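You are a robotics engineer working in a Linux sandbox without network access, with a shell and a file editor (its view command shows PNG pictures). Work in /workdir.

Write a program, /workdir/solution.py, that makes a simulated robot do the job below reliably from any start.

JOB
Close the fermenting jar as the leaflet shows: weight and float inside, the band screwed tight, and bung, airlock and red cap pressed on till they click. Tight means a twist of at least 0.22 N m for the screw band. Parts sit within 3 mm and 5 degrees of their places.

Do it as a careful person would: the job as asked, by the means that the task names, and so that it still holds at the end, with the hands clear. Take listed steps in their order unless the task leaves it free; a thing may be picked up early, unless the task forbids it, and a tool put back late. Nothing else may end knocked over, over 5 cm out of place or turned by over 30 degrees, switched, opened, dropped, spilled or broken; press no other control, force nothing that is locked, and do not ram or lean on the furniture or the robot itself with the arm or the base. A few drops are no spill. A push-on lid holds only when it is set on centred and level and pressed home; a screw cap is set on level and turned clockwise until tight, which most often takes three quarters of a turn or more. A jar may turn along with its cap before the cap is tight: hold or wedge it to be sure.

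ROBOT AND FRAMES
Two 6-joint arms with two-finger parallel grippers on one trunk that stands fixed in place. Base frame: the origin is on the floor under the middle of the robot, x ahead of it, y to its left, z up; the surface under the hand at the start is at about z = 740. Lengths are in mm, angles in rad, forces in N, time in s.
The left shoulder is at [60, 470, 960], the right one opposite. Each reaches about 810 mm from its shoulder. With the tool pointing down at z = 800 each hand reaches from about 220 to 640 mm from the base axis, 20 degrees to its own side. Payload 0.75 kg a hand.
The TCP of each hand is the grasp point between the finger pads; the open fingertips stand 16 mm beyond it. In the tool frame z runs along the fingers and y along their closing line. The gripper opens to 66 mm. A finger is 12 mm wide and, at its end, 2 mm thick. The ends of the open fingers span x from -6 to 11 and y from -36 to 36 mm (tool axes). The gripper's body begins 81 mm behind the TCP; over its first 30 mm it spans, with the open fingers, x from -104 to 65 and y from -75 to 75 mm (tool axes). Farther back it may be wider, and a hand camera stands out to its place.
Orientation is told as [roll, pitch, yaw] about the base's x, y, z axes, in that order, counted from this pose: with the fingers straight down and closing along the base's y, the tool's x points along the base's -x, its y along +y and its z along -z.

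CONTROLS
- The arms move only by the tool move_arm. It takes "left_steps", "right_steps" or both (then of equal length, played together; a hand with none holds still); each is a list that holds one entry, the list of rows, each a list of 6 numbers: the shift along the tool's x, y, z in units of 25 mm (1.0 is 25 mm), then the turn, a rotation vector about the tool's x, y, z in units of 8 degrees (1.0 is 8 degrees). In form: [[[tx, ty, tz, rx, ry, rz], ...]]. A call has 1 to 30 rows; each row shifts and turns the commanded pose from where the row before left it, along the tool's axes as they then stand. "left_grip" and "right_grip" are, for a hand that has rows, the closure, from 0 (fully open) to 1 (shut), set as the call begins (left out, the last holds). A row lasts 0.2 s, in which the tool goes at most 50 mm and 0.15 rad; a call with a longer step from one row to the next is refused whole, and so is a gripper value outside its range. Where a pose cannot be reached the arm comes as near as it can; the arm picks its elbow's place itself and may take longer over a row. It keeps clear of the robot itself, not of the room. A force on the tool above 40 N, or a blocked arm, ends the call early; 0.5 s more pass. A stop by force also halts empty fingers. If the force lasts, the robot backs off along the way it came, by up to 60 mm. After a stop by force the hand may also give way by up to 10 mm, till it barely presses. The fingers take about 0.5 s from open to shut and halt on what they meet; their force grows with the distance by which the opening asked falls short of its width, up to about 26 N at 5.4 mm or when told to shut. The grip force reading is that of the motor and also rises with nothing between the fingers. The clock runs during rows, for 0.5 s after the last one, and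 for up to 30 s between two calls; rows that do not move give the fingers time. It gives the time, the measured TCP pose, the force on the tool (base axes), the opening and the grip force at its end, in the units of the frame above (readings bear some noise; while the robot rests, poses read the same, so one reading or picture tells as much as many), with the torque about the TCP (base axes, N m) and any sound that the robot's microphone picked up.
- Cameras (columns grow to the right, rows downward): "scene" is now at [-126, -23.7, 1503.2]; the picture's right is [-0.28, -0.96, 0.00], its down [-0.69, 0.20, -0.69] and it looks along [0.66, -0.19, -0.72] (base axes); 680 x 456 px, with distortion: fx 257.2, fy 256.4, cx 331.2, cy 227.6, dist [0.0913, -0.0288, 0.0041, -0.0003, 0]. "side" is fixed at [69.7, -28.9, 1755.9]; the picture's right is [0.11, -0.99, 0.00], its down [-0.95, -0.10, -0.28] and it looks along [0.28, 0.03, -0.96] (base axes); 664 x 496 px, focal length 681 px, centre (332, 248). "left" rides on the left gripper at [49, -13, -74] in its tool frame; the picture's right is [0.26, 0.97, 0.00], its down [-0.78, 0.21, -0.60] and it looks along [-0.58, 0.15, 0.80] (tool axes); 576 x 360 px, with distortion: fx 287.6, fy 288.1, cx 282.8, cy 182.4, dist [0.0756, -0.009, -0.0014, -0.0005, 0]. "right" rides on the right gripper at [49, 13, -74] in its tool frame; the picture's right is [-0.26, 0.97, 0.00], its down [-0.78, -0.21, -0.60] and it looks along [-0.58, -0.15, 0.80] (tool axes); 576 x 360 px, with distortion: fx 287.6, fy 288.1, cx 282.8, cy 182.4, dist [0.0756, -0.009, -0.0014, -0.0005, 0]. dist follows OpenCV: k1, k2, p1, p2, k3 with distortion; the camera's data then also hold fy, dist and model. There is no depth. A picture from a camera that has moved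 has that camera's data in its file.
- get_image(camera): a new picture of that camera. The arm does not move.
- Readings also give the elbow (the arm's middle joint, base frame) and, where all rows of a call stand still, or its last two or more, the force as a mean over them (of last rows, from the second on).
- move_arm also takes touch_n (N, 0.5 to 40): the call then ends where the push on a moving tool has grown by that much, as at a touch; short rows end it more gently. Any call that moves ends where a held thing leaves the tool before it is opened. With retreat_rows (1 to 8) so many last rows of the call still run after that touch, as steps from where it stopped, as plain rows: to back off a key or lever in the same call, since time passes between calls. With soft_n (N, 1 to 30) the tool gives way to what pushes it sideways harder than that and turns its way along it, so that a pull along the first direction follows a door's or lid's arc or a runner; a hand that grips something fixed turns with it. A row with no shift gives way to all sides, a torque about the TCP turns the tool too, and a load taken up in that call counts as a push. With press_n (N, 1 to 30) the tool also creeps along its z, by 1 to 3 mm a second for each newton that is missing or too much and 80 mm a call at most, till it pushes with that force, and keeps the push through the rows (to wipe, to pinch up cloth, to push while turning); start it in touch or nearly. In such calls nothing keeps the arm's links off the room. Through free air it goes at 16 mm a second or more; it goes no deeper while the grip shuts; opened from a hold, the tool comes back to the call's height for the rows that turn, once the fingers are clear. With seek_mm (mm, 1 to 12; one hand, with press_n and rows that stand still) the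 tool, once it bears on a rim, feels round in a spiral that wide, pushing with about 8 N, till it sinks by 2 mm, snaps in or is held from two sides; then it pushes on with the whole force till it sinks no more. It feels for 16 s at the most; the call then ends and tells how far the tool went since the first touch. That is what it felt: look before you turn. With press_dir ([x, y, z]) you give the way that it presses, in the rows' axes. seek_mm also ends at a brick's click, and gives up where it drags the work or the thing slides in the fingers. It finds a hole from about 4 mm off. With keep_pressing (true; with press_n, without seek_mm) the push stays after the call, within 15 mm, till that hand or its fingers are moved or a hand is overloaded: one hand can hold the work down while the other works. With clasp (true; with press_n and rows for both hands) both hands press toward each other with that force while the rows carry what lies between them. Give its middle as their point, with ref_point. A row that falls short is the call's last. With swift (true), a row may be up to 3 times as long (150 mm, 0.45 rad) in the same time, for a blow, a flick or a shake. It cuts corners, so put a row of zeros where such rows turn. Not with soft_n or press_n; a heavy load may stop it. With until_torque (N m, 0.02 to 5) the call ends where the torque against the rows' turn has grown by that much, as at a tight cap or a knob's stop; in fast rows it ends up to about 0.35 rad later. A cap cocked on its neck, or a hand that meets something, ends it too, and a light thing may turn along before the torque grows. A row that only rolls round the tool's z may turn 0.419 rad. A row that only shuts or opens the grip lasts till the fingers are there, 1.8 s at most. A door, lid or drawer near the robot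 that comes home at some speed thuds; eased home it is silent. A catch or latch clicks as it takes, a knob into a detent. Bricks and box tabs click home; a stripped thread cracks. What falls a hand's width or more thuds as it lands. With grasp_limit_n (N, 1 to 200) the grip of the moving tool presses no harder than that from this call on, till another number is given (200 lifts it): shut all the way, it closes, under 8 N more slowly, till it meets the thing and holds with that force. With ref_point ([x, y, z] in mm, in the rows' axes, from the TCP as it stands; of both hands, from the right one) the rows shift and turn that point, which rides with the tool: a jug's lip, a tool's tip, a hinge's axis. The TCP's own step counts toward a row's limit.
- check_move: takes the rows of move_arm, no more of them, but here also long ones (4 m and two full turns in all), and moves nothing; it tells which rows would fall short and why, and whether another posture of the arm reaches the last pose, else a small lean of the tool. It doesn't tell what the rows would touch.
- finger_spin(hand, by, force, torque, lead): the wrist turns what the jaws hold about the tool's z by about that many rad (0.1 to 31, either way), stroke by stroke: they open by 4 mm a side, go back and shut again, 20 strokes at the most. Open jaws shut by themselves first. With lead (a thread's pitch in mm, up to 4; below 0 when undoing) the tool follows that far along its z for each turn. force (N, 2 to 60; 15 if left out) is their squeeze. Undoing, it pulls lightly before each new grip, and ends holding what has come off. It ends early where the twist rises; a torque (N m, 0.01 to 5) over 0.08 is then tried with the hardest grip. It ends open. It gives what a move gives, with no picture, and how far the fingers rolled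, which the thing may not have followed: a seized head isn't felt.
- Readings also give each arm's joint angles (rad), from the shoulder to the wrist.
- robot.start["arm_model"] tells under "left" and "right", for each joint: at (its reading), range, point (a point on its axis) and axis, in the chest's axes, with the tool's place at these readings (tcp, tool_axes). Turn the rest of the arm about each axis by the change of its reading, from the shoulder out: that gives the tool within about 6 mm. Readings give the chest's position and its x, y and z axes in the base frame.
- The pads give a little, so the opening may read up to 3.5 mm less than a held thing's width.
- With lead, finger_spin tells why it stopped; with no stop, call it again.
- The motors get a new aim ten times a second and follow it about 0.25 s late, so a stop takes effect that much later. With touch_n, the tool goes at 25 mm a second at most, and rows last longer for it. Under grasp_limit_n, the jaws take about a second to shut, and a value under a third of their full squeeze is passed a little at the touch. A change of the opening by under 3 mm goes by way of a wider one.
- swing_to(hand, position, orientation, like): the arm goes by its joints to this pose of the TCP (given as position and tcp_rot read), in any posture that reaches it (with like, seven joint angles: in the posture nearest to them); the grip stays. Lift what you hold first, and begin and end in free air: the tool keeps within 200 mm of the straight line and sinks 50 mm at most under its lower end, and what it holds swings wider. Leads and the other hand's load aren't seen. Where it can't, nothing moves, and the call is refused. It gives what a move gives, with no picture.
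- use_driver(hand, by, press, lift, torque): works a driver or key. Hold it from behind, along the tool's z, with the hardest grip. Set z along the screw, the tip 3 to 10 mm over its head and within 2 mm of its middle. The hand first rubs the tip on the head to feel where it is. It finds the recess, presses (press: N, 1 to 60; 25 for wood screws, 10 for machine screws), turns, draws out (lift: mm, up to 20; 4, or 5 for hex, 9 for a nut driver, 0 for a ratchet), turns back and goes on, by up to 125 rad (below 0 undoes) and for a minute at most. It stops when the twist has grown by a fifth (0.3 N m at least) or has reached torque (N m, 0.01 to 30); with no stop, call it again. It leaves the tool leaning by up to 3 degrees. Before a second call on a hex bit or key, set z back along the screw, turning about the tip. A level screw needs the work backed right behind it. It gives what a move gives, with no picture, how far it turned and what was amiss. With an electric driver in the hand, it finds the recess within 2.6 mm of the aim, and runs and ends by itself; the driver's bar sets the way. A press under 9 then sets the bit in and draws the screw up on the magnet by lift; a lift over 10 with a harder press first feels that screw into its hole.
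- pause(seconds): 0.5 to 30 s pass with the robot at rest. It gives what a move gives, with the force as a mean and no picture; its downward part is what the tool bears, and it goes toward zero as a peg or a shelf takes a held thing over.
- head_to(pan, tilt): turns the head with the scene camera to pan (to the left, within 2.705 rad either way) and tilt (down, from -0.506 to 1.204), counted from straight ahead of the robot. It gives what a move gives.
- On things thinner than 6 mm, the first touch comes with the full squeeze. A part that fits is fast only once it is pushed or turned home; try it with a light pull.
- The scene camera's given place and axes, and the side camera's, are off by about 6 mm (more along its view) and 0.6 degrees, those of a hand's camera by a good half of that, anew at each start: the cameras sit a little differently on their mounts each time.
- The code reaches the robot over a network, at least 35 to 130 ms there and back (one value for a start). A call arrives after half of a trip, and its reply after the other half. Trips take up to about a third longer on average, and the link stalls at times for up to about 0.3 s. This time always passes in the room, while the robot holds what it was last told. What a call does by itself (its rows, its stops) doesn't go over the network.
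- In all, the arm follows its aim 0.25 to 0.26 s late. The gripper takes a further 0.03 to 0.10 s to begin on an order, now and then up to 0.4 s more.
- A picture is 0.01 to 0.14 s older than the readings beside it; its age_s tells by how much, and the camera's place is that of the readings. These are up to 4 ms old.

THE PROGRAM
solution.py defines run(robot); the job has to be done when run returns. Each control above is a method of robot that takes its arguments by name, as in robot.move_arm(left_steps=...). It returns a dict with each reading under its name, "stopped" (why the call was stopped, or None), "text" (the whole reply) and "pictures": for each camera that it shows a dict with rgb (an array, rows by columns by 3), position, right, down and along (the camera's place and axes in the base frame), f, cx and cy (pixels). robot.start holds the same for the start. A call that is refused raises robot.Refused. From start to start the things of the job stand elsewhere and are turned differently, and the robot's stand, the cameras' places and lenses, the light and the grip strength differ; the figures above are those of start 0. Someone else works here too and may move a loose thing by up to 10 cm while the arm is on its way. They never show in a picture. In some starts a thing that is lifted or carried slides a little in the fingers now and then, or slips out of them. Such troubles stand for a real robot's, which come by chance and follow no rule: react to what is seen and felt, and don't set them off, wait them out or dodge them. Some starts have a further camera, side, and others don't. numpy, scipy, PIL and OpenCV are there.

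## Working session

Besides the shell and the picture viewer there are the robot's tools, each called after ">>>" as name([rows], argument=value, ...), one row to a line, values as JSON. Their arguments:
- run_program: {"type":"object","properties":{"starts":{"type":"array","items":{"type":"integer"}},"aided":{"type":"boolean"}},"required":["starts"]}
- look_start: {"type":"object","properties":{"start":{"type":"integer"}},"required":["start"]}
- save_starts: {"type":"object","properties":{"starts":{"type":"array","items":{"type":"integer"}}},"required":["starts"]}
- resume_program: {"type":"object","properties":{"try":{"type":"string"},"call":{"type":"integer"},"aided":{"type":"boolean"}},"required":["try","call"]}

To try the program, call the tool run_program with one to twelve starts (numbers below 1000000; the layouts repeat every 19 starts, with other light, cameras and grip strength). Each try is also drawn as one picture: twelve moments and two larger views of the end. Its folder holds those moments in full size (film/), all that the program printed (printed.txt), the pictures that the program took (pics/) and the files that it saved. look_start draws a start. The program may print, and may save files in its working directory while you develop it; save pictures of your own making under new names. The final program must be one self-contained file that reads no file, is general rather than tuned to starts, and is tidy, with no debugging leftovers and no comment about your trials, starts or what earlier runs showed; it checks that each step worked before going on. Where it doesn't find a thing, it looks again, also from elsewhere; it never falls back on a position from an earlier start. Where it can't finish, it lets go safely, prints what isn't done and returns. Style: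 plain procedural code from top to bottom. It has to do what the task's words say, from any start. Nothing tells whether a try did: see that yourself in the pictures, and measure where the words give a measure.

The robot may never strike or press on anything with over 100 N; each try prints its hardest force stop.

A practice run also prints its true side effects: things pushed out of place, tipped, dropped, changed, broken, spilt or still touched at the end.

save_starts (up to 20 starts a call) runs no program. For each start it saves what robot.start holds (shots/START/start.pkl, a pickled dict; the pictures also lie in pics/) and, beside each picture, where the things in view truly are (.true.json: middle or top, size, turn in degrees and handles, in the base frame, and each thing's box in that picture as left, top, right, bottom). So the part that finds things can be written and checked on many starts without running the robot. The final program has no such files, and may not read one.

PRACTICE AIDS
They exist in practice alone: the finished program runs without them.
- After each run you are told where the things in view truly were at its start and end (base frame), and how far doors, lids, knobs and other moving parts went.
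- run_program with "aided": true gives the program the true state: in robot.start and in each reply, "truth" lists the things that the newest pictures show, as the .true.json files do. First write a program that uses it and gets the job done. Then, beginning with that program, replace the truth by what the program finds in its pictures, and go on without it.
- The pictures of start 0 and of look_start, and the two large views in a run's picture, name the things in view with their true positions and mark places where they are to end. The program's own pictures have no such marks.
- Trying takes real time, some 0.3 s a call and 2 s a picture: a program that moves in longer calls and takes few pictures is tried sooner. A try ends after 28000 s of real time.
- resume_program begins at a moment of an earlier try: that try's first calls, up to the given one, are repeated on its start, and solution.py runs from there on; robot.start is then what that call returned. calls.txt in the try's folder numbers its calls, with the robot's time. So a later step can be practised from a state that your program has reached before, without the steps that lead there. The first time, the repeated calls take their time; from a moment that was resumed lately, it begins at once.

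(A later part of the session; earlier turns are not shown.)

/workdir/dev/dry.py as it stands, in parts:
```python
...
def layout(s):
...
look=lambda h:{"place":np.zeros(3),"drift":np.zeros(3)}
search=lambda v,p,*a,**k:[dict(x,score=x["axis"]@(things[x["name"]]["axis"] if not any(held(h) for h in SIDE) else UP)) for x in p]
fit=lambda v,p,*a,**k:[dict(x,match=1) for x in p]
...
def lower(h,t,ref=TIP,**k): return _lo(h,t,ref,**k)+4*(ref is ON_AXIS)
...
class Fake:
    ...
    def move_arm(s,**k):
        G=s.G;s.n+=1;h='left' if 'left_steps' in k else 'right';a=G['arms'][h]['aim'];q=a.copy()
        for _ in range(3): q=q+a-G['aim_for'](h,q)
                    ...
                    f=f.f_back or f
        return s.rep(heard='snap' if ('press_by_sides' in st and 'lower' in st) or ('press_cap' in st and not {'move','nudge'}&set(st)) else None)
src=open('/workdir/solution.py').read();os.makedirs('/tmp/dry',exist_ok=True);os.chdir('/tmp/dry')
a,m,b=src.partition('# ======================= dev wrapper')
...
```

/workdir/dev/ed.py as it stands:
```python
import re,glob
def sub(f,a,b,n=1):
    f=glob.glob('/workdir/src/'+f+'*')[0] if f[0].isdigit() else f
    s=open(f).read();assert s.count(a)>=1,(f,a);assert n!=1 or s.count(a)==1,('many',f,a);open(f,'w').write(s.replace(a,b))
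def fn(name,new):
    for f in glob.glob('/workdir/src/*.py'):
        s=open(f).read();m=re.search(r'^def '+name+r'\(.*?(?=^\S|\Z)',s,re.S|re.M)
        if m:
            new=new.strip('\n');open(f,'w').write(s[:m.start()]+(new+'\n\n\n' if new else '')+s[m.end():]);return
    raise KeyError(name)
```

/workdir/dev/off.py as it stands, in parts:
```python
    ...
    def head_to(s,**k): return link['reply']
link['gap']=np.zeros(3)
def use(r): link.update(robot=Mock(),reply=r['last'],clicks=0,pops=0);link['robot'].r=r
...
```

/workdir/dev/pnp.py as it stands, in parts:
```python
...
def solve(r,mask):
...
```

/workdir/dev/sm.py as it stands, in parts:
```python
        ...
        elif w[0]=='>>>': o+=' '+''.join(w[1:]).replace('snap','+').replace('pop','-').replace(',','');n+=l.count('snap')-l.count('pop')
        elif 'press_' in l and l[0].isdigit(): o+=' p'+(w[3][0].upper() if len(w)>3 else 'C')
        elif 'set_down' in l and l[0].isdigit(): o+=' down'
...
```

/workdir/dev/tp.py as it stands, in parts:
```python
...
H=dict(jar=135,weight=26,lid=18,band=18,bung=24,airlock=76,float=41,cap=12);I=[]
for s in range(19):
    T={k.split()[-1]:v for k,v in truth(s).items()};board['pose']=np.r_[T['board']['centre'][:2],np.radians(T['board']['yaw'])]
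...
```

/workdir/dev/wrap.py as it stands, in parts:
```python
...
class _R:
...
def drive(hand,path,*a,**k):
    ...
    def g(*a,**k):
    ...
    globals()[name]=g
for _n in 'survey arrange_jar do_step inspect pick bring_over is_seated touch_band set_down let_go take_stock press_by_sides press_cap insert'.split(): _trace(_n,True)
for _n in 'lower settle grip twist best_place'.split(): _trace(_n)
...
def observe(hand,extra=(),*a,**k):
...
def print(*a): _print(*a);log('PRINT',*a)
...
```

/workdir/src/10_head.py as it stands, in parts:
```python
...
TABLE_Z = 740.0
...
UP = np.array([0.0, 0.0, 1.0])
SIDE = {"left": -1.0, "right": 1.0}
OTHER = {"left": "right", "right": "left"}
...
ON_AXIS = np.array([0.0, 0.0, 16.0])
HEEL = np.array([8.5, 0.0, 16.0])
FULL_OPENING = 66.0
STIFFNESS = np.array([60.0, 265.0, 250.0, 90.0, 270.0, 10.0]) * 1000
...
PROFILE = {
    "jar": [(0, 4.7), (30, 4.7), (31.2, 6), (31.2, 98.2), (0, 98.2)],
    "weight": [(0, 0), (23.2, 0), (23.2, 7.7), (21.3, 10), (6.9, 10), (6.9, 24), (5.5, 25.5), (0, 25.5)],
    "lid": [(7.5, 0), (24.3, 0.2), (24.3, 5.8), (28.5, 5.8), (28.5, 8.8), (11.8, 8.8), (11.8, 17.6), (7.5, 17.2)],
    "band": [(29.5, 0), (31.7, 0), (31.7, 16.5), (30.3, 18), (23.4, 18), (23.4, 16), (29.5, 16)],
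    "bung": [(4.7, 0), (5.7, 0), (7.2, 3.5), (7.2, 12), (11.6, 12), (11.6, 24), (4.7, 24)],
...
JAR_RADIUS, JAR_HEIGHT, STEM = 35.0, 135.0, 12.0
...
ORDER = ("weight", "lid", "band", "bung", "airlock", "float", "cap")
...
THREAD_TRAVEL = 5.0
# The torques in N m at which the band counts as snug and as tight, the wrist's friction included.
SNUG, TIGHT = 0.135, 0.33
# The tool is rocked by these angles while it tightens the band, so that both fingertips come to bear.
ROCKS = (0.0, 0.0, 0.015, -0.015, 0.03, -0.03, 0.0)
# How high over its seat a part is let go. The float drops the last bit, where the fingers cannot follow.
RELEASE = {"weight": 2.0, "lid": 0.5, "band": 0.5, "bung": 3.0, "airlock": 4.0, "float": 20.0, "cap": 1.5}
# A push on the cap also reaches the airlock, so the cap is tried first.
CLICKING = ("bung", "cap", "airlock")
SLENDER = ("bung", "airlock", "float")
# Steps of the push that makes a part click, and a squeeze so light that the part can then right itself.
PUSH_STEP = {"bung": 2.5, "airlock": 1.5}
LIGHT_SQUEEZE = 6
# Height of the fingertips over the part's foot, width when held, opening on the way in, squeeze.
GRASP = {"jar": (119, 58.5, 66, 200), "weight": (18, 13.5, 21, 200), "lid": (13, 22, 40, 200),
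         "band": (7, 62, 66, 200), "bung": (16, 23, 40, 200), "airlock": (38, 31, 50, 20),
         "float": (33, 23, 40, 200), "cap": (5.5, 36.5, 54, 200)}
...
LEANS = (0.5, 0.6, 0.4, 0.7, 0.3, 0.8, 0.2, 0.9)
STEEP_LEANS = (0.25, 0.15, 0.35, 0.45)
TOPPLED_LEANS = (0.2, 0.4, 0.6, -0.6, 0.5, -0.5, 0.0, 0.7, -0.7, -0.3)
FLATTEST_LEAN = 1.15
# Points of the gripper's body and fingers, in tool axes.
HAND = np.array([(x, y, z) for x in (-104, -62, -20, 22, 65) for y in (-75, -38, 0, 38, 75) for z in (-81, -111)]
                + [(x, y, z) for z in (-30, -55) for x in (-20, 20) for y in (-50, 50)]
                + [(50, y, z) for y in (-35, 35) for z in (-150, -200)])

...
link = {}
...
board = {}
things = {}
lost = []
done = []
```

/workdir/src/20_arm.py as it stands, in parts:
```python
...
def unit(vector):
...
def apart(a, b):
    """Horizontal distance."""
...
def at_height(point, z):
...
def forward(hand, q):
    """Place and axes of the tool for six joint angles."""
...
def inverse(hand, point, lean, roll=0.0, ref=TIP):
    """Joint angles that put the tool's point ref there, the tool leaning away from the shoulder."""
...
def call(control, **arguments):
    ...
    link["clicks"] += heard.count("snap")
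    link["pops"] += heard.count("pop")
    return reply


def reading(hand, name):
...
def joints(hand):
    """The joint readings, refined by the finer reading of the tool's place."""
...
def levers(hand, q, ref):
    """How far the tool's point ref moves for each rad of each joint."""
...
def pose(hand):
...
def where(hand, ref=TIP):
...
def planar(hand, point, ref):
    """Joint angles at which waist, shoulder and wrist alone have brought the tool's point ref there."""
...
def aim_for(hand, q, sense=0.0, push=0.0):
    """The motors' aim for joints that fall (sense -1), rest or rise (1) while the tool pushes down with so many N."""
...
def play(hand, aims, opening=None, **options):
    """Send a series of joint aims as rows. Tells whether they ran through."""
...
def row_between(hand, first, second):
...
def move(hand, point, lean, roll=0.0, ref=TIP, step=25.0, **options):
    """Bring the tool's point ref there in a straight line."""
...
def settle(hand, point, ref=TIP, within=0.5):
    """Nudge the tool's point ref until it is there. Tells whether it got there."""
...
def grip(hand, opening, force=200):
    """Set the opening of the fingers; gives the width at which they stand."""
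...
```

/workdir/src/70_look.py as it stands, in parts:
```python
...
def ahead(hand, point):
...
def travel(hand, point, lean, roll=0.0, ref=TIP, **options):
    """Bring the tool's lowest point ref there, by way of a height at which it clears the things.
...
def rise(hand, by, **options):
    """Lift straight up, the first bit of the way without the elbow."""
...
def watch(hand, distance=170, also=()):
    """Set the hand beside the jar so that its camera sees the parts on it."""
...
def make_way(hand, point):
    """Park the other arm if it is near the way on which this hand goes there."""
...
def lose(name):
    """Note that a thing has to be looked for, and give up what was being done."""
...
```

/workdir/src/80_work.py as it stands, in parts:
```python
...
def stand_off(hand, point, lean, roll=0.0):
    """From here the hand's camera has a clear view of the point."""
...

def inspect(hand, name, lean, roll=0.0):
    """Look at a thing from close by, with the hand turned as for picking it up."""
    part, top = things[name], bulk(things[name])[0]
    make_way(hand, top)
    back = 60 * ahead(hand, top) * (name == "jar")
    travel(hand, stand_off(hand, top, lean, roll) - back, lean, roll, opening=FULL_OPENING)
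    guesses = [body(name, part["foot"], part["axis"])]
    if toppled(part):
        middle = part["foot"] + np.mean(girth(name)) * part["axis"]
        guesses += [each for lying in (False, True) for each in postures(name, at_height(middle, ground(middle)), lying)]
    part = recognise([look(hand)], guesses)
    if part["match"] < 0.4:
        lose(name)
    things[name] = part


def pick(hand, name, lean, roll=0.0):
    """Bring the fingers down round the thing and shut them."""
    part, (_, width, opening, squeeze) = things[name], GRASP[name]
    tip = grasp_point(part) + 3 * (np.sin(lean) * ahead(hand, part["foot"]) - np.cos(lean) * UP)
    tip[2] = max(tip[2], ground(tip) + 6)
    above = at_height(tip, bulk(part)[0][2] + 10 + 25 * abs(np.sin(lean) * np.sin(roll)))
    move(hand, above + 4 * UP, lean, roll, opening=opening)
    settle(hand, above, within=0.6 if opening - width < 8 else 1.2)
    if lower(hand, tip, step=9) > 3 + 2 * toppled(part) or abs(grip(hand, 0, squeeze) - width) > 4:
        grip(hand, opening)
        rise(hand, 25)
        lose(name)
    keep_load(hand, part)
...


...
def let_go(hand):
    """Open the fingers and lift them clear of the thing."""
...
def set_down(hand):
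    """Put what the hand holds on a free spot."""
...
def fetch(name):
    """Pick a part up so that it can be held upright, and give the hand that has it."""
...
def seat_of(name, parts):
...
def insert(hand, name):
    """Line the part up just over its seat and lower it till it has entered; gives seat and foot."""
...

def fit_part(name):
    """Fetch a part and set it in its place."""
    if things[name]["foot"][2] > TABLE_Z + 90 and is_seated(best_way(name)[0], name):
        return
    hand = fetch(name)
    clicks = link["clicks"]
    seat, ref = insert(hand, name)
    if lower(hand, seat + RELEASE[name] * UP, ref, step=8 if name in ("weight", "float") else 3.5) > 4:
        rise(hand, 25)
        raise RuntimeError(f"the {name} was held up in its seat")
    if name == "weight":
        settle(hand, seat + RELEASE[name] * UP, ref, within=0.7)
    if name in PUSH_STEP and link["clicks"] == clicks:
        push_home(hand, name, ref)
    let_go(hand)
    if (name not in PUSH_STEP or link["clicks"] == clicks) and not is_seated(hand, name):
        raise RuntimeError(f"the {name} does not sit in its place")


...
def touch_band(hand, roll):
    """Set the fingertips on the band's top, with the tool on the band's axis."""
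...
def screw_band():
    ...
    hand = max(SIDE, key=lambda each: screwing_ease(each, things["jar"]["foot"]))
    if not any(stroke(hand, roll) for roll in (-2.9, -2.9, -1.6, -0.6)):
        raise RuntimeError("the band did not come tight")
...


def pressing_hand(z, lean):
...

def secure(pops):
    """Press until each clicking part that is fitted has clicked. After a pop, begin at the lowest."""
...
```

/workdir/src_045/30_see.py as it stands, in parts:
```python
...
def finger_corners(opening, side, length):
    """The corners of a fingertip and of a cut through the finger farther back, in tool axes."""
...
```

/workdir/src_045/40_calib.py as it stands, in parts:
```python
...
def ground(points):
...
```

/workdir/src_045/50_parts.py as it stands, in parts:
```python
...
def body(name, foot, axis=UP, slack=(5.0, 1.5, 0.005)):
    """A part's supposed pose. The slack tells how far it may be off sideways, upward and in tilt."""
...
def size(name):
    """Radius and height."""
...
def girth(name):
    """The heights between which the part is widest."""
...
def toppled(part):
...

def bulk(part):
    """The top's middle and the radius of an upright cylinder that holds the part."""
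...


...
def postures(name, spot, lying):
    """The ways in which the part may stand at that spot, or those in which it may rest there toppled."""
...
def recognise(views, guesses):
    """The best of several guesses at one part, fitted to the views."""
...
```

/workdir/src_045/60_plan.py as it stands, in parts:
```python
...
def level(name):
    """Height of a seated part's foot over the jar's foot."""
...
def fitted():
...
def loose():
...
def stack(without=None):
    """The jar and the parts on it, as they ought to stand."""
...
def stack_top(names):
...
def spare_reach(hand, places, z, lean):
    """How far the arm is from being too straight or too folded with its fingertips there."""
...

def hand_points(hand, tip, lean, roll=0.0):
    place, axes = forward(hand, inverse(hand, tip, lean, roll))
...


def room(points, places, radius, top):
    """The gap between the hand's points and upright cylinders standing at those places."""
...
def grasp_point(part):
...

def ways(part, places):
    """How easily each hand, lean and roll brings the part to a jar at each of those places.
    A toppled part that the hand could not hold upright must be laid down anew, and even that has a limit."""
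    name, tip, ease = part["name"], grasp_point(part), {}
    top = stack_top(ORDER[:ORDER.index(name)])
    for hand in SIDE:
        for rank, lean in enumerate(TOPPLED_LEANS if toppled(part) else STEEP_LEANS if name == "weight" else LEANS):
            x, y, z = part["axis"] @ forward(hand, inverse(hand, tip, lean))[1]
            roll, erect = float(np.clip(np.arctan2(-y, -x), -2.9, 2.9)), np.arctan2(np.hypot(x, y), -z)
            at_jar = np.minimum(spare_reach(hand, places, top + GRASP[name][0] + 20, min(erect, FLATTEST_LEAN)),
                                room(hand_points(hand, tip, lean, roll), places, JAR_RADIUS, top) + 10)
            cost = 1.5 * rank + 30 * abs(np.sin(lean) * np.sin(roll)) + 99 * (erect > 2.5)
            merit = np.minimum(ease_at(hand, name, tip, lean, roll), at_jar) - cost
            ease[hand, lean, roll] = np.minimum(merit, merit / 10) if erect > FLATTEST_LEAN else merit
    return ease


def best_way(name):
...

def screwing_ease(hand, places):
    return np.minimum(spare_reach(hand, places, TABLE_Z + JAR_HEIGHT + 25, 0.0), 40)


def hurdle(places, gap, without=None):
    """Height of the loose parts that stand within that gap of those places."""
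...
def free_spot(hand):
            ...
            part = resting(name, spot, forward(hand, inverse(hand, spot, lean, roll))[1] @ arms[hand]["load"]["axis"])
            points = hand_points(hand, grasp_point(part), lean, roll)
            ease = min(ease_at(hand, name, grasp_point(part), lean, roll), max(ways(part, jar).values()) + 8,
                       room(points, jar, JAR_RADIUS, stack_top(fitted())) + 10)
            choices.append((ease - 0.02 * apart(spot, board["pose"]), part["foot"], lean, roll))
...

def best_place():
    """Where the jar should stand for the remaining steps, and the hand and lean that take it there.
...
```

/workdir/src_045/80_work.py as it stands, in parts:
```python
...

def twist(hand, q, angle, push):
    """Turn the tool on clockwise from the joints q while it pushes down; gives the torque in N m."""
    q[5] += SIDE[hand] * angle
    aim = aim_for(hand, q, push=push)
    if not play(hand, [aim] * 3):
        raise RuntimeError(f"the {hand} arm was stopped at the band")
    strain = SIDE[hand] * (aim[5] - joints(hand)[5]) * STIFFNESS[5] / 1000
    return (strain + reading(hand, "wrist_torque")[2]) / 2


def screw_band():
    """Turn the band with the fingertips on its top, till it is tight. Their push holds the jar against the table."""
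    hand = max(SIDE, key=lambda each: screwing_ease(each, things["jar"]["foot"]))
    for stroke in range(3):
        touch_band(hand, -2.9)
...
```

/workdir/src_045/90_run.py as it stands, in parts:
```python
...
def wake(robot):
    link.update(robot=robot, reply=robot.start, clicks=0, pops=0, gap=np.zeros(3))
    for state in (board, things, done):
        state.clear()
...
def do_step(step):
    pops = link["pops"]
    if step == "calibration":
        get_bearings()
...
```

```bash
cd /workdir && cp -r src src_046 && cat > /tmp/e.py <<'E'
exec(open('dev/ed.py').read())
# ---- tightening
sub('10','''# The torques in N m at which the band counts as snug and as tight, the wrist's friction included.
SNUG, TIGHT = 0.135, 0.33
# The tool is rocked by these angles while it tightens the band, so that both fingertips come to bear.
ROCKS = (0.0, 0.0, 0.015, -0.015, 0.03, -0.03, 0.0)
''','''# The band counts as snug and as tight when it takes so many N m more than while it ran freely.
SNUG, TIGHT = 0.1, 0.28
''')
fn('twist','''
def twist(hand, q, angle, push):
    """Turn the tool on clockwise from the joints q while it pushes down; gives the torque in N m.
    The tool then gives way to its tipping moment, so that both fingertips come to bear."""
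    q[5] += SIDE[hand] * angle
    aim = aim_for(hand, q, push=push)
    if not play(hand, [aim] * 3):
        raise RuntimeError(f"the {hand} arm was stopped at the band")
    torque = reading(hand, "wrist_torque")
    rates = np.array([row_between(hand, q, q + step) for step in np.eye(6) * 1e-5]).T / 1e-5
    q += np.linalg.solve(rates, np.eye(6)[3]) * 0.05 * (torque @ pose(hand)[1][:, 0])
    strain = SIDE[hand] * (aim[5] - joints(hand)[5]) * STIFFNESS[5] / 1000
    return (strain + torque[2]) / 2
''')
fn('stroke','''
def stroke(hand, roll, idle):
    """Turn the band from that roll of the tool on, and tighten it once it is snug. Tells whether
    it is tight. The list idle gathers the torques of the freely running band."""
    touch_band(hand, roll)
    q, tight = planar(hand, where(hand, ON_AXIS), ON_AXIS), 0
    for push in (11, 20, 22):
        twist(hand, q, 0.0, push)
    for _ in np.arange(roll, 2.1, 0.3):
        torque = twist(hand, q, 0.3, 22)
        if torque > np.median(idle) + SNUG:
            for _ in range(8):
                tight += tight < 2 and twist(hand, q, 0.06, 29) > np.median(idle) + TIGHT
            break
        idle.append(torque)
    twist(hand, q, -0.03, 22)
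    twist(hand, q, 0.0, 0)
    rise(hand, 30)
    return tight == 2
''')
sub('80','''    if not any(stroke(hand, roll) for roll in (-2.9, -2.9, -1.6, -0.6)):''','''    idle = [0.1] * 3
    if not any(stroke(hand, roll, idle) for roll in (-2.9, -2.9, -0.9, -0.4)):''')
# ---- pressing
sub('10','''# A push on the cap also reaches the airlock, so the cap is tried first.
CLICKING = ("bung", "cap", "airlock")
''','''# The parts that click, and the opening with which the fingertips press on their tops.
CLICKING = {"bung": 14.0, "airlock": 28.5, "cap": 4.0}
''')
sub('10','''# Steps of the push that makes a part click, and a squeeze so light that the part can then right itself.
PUSH_STEP = {"bung": 2.5, "airlock": 1.5}
LIGHT_SQUEEZE = 6
''','''# Held so lightly, a part can right itself between the fingers.
LIGHT_SQUEEZE = 6
''')
sub('20','''    link["pops"] += heard.count("pop")
''','''    link["pops"] += heard.count("pop")
    link["bung in doubt"] |= "pop" in heard
''')
sub('90','''clicks=0, pops=0, gap=np.zeros(3))''','''clicks=0, pops=0, gap=np.zeros(3))
    link["bung in doubt"] = False''')
sub('90','''    pops = link["pops"]
''','')
sub('90','secure(pops)','secure()')
fn('fit_part','''
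def fit_part(name):
    """Fetch a part and set it in its place."""
    if things[name]["foot"][2] > TABLE_Z + 90 and is_seated(best_way(name)[0], name):
        return
    if neighbour := in_the_way(name):
        set_down(fetch(neighbour))
    hand = fetch(name)
    seat, ref = insert(hand, name)
    if lower(hand, seat + RELEASE[name] * UP, ref, step=8 if name in ("weight", "float") else 3.5) > 4:
        rise(hand, 25)
        raise RuntimeError(f"the {name} was held up in its seat")
    if name == "weight":
        settle(hand, seat + RELEASE[name] * UP, ref, within=0.7)
    let_go(hand)
    if not is_seated(hand, name):
        raise RuntimeError(f"the {name} does not sit in its place")
''')
fn('push_home','')
fn('press_by_sides','''
def press_bung():
    """Take the bung by its sides, under the airlock, and push it down till it clicks."""
    height, width, opening, _ = GRASP["bung"]
    lean, clicks = 1.1, link["clicks"]
    tip = things["jar"]["foot"] + (level("bung") + height + 2) * UP
    hand = pressing_hand(tip[2], lean)
    back = 10 * UP - 60 * ahead(hand, tip)
    watch(OTHER[hand])
    travel(hand, at_height(tip + back, stack_top(fitted()) + 20), 0.8, opening=FULL_OPENING)
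    move(hand, tip + back, lean)
    bung = observe(hand)["bung"]
    tip = bung["foot"] + (height + 2.5) * UP + 4 * ahead(hand, tip)
    move(hand, tip + UP, lean, step=15, opening=opening)
    settle(hand, tip, within=0.6)
    link["bung in doubt"] = False
    if abs(grip(hand, 0, LIGHT_SQUEEZE) - width) < 4 and link["clicks"] == clicks:
        lower(hand, where(hand) - 12 * UP, step=2.5, patience=4)
    grip(hand, FULL_OPENING)
    move(hand, tip + back, lean, learn=False)
    move(hand, at_height(tip + back, stack_top(fitted()) + 20), 0.8)
''')
fn('press_cap','''
def press_top(name):
    """Tap the part's top with the fingertips, a little harder each time, till it clicks."""
    jar, height = things["jar"]["foot"], stack_top(fitted())
    hand = pressing_hand(height + 20, LEANS[0])
    lean = next((each for each in LEANS if spare_reach(hand, jar, height + 20, each) > 25), LEANS[-1])
    watch(OTHER[hand])
    travel(hand, stand_off(hand, at_height(jar, height), lean), lean, opening=FULL_OPENING)
    part = observe(hand, [seated(name, 1.0)])[name]
    if part["match"] < 0.35:
        done.remove(name)
        lose(name)
    top = part["foot"] + size(name)[1] * part["axis"]
    move(hand, top + 18 * UP, lean, ref=HEEL, opening=CLICKING[name])
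    for gap in (13, 9):
        settle(hand, top + gap * UP, HEEL, within=0.2 * gap)
    sounds = link["clicks"], link["pops"]
    for depth in (*np.arange(-2.8, 3, 0.7), *range(3, 12)):
        settle(hand, top + 6 * UP, HEEL, within=0.7 if name == "airlock" else 1.2)
        start = planar(hand, where(hand, HEEL), HEEL)
        down = start + np.eye(6)[1] * (top[2] - depth - where(hand, HEEL)[2]) / levers(hand, start, HEEL)[2, 1]
        drive(hand, [start, (start + down) / 2, down - np.eye(6)[1] * 1e-4, down, start], learn=False)
        if (link["clicks"], link["pops"]) != sounds:
            break
    else:
        link["bung in doubt"] = True
    rise(hand, 25)
''')
fn('secure','''
def secure():
    """Press until each clicking part that is fitted has clicked. What pops loose is the bung, as a rule."""
    wanted = [name for name in CLICKING if name in done]
    for _ in range(8):
        if link["clicks"] - link["pops"] >= len(wanted):
            return
        if link["bung in doubt"] and len(wanted) > 1:
            press_bung()
        else:
            link["bung in doubt"] = False
            press_top(wanted[-1])
    raise RuntimeError(f"not all of these have clicked: {', '.join(wanted)}")
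''')
fn('is_seated','''
def seated(name, lift=0.0):
    """A guess at the part in its place."""
    foot = things["jar"]["foot"] + (level(name) + lift) * UP
    return body(name, foot, slack=(3.0, 3.0, {"bung": 0.005, "airlock": 0.05}.get(name, 0.02)))


def is_seated(hand, name):
    """Look whether a part that was let go on the jar sits in its place, or only waits for its click."""
    watch(hand, 75, [name])
    watch(OTHER[hand])
    parts = observe(hand, [seated(name), dict(seated(name), foot=things[name]["foot"])])
    if parts[name]["match"] < 0.35 and name not in done:
        lose(name)
    things[name] = parts[name]
    miss = parts[name]["foot"] - seat_of(name, parts)
    return (np.hypot(*miss[:2]) < (1.8 if name == "weight" else 4) and parts[name]["axis"][2] > np.cos(0.085)
            and abs(miss[2]) < (6 if name in ("bung", "airlock") else 2.8))
''')
# ---- room for the fingers
sub('10','''# Points of the gripper's body and fingers, in tool axes.
HAND = np.array([(x, y, z) for x in (-104, -62, -20, 22, 65) for y in (-75, -38, 0, 38, 75) for z in (-81, -111)]
                + [(x, y, z) for z in (-30, -55) for x in (-20, 20) for y in (-50, 50)]
''','''# Points of the gripper's body, in tool axes.
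HAND = np.array([(x, y, z) for x in (-104, -62, -20, 22, 65) for y in (-75, -38, 0, 38, 75) for z in (-81, -111)]
''')
sub('10','done = []\n','done = []\nmissed_grasps = []\n')
sub('90','for state in (board, things, done):','for state in (board, things, done, missed_grasps):')
fn('hand_points','''
def hand_points(hand, name, tip, lean, roll=0.0):
    """Points of the gripper's body, then of its fingers, as it takes that thing with its fingertips there."""
    flanks = np.vstack([np.linspace(*finger_corners(GRASP[name][2], 1, length)[[4, 7]], 3) for length in np.arange(0, 2.1, 0.4)])
    place, axes = forward(hand, inverse(hand, tip, lean, roll))
    return place + np.vstack([HAND] + [flanks * [1, across, 1] for across in np.linspace(-1, 1, 5)]) @ axes.T
''')
fn('ease_at','''
def comfort(gap):
    """The worth of a gap: little more beyond 20 mm, and far less when it is about to close."""
    return np.minimum(gap, 20) + 15 + 4 * np.minimum(gap - 3, 0)


def neighbours(name, points):
    """The gap between those points and each other loose part."""
    bulks = {other: bulk(things[other]) for other in loose() if other != name}
    return {other: room(points, top, radius, top[2]) for other, (top, radius) in bulks.items()}


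def ease_at(hand, name, tip, lean, roll=0.0):
    """The least of the spare reach and of the room round the hand while it holds that thing there.
    The far side of the table, where the leaflet stands, is left alone."""
    points = hand_points(hand, name, tip, lean, roll)
    gaps = [(points[:, 2] - ground(points))[:len(HAND)].min() - 10, max(tip[0] + 110, 540) - points[:, 0].max()]
    return comfort(min(spare_reach(hand, tip, tip[2] + 50, lean) - 10, *gaps, *neighbours(name, points).values()))
''')
fn('ways','''
def ways(part, places):
    """How easily each hand, lean and roll brings the part to a jar at each of those places.
    A toppled part that the hand could not hold upright must be laid down anew, and even that has a limit."""
    name, tip, ease = part["name"], grasp_point(part), {}
    top = stack_top(ORDER[:ORDER.index(name)])
    for hand in SIDE:
        for rank, lean in enumerate(TOPPLED_LEANS if toppled(part) else STEEP_LEANS if name == "weight" else LEANS):
            x, y, z = part["axis"] @ forward(hand, inverse(hand, tip, lean))[1]
            roll, erect = float(np.clip(np.arctan2(-y, -x), -2.9, 2.9)), np.arctan2(np.hypot(x, y), -z)
            at_jar = np.minimum(spare_reach(hand, places, top + GRASP[name][0] + 20, min(erect, FLATTEST_LEAN)) - 10,
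                                room(hand_points(hand, name, tip, lean, roll), places, JAR_RADIUS, top) - 5 + 99 * on_jar(part))
            cost = (1.5 * rank + 30 * abs(np.sin(lean) * np.sin(roll)) + 35 * (erect > FLATTEST_LEAN) + 200 * (erect > 2.5)
                    + 8 * missed_grasps.count((name, hand, lean)))
            ease[hand, lean, roll] = np.minimum(ease_at(hand, name, tip, lean, roll), comfort(at_jar)) - cost
    return ease
''')
sub('60','''def screwing_ease(''','''def in_the_way(name):
    """A taller part that leaves the fingers no room to take this one, or None."""
    hand, lean, roll = best_way(name)
    gaps = neighbours(name, hand_points(hand, name, grasp_point(things[name]), lean, roll))
    return next((other for other in gaps if gaps[other] < 2 and bulk(things[other])[0][2] > bulk(things[name])[0][2]), None)


def screwing_ease(''')
sub('60','points = hand_points(hand, grasp_point(part), lean, roll)','points = hand_points(hand, name, grasp_point(part), lean, roll)')
sub('60','room(points, jar, JAR_RADIUS, stack_top(fitted())) + 10)','comfort(room(points, jar, JAR_RADIUS, stack_top(fitted())) - 5))')
sub('50','''def bulk(part):''','''def on_jar(part):
    return part["foot"][2] > TABLE_Z + 90


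def bulk(part):''')
sub('80','if things[name]["foot"][2] > TABLE_Z + 90 and is_seated','if on_jar(things[name]) and is_seated')
fn('inspect','''
def inspect(hand, name, lean, roll=0.0):
    """Look at a thing from close by, with the hand turned as for picking it up."""
    part, top = things[name], bulk(things[name])[0]
    make_way(hand, top)
    spot = stand_off(hand, top, lean, roll) - 60 * ahead(hand, top) * (name == "jar")
    spot[2] = max(spot[2], TABLE_Z + 12 + hurdle(np.array([spot, top]), 55, name).max())
    jar = things["jar"]["foot"]
    beside_jar = name != "jar" and not on_jar(part) and apart(spot, jar) < 115
    if beside_jar:
        spot += (115 - apart(spot, jar)) * unit(at_height(spot - jar, 0))
    travel(hand, spot, lean, roll, opening=FULL_OPENING)
    guesses = [body(name, part["foot"], part["axis"])]
    if toppled(part):
        middle = part["foot"] + np.mean(girth(name)) * part["axis"]
        guesses += [each for lying in (False, True) for each in postures(name, at_height(middle, ground(middle)), lying)]
    views = [look(hand)]
    part = recognise(views, guesses)
    if part["match"] < 0.4:
        lose(name)
    things[name] = part
    if name == "jar" and fitted():
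        things[name] = fit(views, search(views, stack(), 6), len(stack()))[0]
''')
sub('80','''    move(hand, above + 4 * UP, lean, roll, opening=opening)
''','''    if where(hand)[2] > above[2] + 28:
        move(hand, at_height(above, where(hand)[2]), lean, roll, opening=opening)
    move(hand, above + 4 * UP, lean, roll, opening=opening)
''')
sub('80','''        grip(hand, opening)
        rise(hand, 25)
        lose(name)''','''        missed_grasps.append((name, hand, lean))
        grip(hand, opening)
        rise(hand, 25)
        lose(name)''')
sub('/workdir/dev/wrap.py','press_by_sides press_cap','press_bung press_top')
sub('/workdir/dev/dry.py',"'press_by_sides' in st","'press_bung' in st");sub('/workdir/dev/dry.py',"'press_cap' in st","'press_top' in st")
sub('/workdir/dev/sm.py',"else 'C')","else 'sides')")
sub('/workdir/dev/off.py',"link['gap']=np.zeros(3)","link['gap']=np.zeros(3);link['bung in doubt']=False")
E
python3 /tmp/e.py && cat > dev/pl.py <<'E'
# planner on all layouts: python3 dev/pl.py [srcdir]
import sys,glob,json,time,numpy as np
exec(open('dev/dry.py').read().split("STUB=")[0])
for f in sorted(glob.glob((sys.argv[1] if len(sys.argv)>1 else 'src')+'/*.py')): exec(compile(open(f).read(),f,'exec'))
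for s in range(19):
    T=layout(s);done.clear();board['pose']=np.array([*T['board']['centre'][:2],np.radians(T['board']['yaw'])])
    for n in PROFILE: things[n]=body(n,[*T[n]['centre'][:2],T[n]['foot_top_z'][0]])
    t=time.time();p,h,l=best_place();o=f"{s} {things['jar']['foot'][:2].astype(int)}>{p[:2].astype(int)}{h and h[0]}{l} ";things['jar']['foot']=p
    for n in ORDER:
        h,l,r=best_way(n);o+=f"{n[:2]} {h[0]}{l}"
        if 'neighbours' in globals():
            P=hand_points(h,n,grasp_point(things[n]),l,r);g=neighbours(n,P);g['jar']=room(P,p,35,stack_top(fitted()));g['reach']=spare_reach(h,things[n]['foot'],grasp_point(things[n])[2]+50,l);k=min(g,key=g.get)
            if g[k]<15: o+=f"({k[:2]}{g[k]:.0f})"
            if in_the_way(n): o+='BLOCK'
            if apart(stand_off(h,things[n]['foot'],l),p)<115: o+='J%.0f'%apart(stand_off(h,things[n]['foot'],l),p)
        o+=' ';done.append(n)
    print(o,'%.1fs'%(time.time()-t))
E
sed -i "s/^for s in range(19):/for h in SIDE: arms[h]=dict(mount=dict(place=np.array([49,0,-74.])))\nfor s in range(19):/" dev/pl.py; python3 dev/pl.py; python3 dev/pl.py src_046 | cut -c1-32
```

```text
0 [335 107]>[308  84]l0.5 we r0.35 li r0.5 ba l0.5(fl12) bu r0.5 ai l0.5 fl r0.5 ca r0.5  0.7s
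1 [531 176]>[316 164]l0.5 we l0.25 li l0.5 ba l0.5(fl11) bu r0.7 ai l0.5 fl l0.5 ca l0.8  0.8s
2 [481  71]>[428  76]l0.5 we l0.25 li r0.6 ba r0.5(fl6) bu r0.6 ai l0.6 fl l0.5 ca r0.7  0.7s
3 [375 161]>[348 116]l0.5 we l0.35 li l0.6 ba r0.5(fl6) bu l0.5 ai r0.6 fl l0.7 ca r0.7  0.8s
4 [337  65]>[337  65]NoneNone we r0.35(fl14) li r0.5 ba r0.4 bu r0.5 ai r0.7 fl r0.5 ca r0.4  0.8s
5 [434 244]>[396  60]l0.5 we r0.45 li r0.5 ba r0.5(fl6) bu r0.5 ai l0.9J110 fl r0.6 ca r0.6  0.8s
6 [432  89]>[388  68]l0.5 we l0.45 li r0.5 ba r0.5(fl8) bu r0.5 ai r0.8 fl r0.6 ca r0.5  0.8s
7 [467 195]>[332 188]l0.5 we l0.15 li l0.3 ba l0.4 bu l0.5 ai r0.9 fl l0.5 ca l0.6  0.8s
8 [403 103]>[403 103]NoneNone we l0.25 li r0.6 ba l0.5 bu r0.7 ai r0.7 fl l0.5 ca l0.8  0.7s
9 [357  11]>[357  11]NoneNone we r0.25 li r0.5 ba r0.4(fl11) bu r0.4(fl12) ai r0.5 fl r0.5 ca r0.5  0.7s
10 [479 200]>[388  92]l0.5 we l0.25 li r0.6 ba l0.5(fl12) bu r0.5(ai12) ai r0.6 fl l0.5 ca r0.7  0.9s
11 [396 228]>[324 100]l0.5 we l0.45 li r0.5 ba r0.4(fl14) bu r0.5 ai r0.5 fl r0.6 ca r0.6  0.8s
12 [440  88]>[440  88]NoneNone we l0.25 li l0.5 ba r0.6(fl5) bu r0.7 ai r0.7 fl l0.6 ca r0.8  0.7s
13 [395 173]>[324 124]l0.5 we l0.15 li l0.5 ba r0.5(fl13) bu l0.5 ai r0.6 fl l0.5 ca r0.7  0.7s
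14 [377  96]>[340 108]l0.5 we l0.45 li r0.5 ba r0.5(fl6) bu r0.5 ai r0.6 fl r0.7 ca r0.6  0.7s
15 [415 115]>[396  84]l0.5 we l0.25 li r0.5 ba r0.5(fl7) bu l0.5 ai r0.6 fl l0.5 ca r0.6  0.7s
16 [495  36]>[356  92]l0.5 we r0.45 li r0.5 ba l0.5(fl12) bu r0.5 ai r0.5 fl l0.5 ca r0.6  0.8s
17 [408 171]>[332 116]l0.5 we l0.15 li r0.5 ba r0.5(fl13) bu r0.4(ai-5)BLOCK ai r0.8(fl13)J110 fl l0.5 ca r0.7  0.7s
18 [534 166]>[420  60]l0.5 we r0.45 li r0.5 ba r0.5(fl15) bu l0.8J111 ai r0.6 fl r0.7 ca r0.6  0.8s
0 [335 107]>[308  76]l0.5 we r0.
1 [531 176]>[308  76]l0.5 we r0.
2 [481  71]>[412  76]l0.5 we l0.
3 [375 161]>[340 116]l0.5 we l0.
4 [337  65]>[337  65]NoneNone we
5 [434 244]>[340  60]l0.5 we r0.
6 [432  89]>[372  60]l0.5 we r0.
7 [467 195]>[324 180]l0.5 we l0.
8 [403 103]>[403 103]NoneNone we
9 [357  11]>[357  11]NoneNone we
10 [479 200]>[372  76]l0.5 we r0
11 [396 228]>[332 108]l0.5 we l0
12 [440  88]>[440  88]NoneNone w
13 [395 173]>[316 132]l0.5 we l0
14 [377  96]>[332 100]l0.5 we l0
15 [415 115]>[396  76]l0.5 we l0
16 [495  36]>[372  76]l0.5 we r0
17 [408 171]>[340 124]l0.5 we l0
18 [534 166]>[404  52]l0.5 we r0
```

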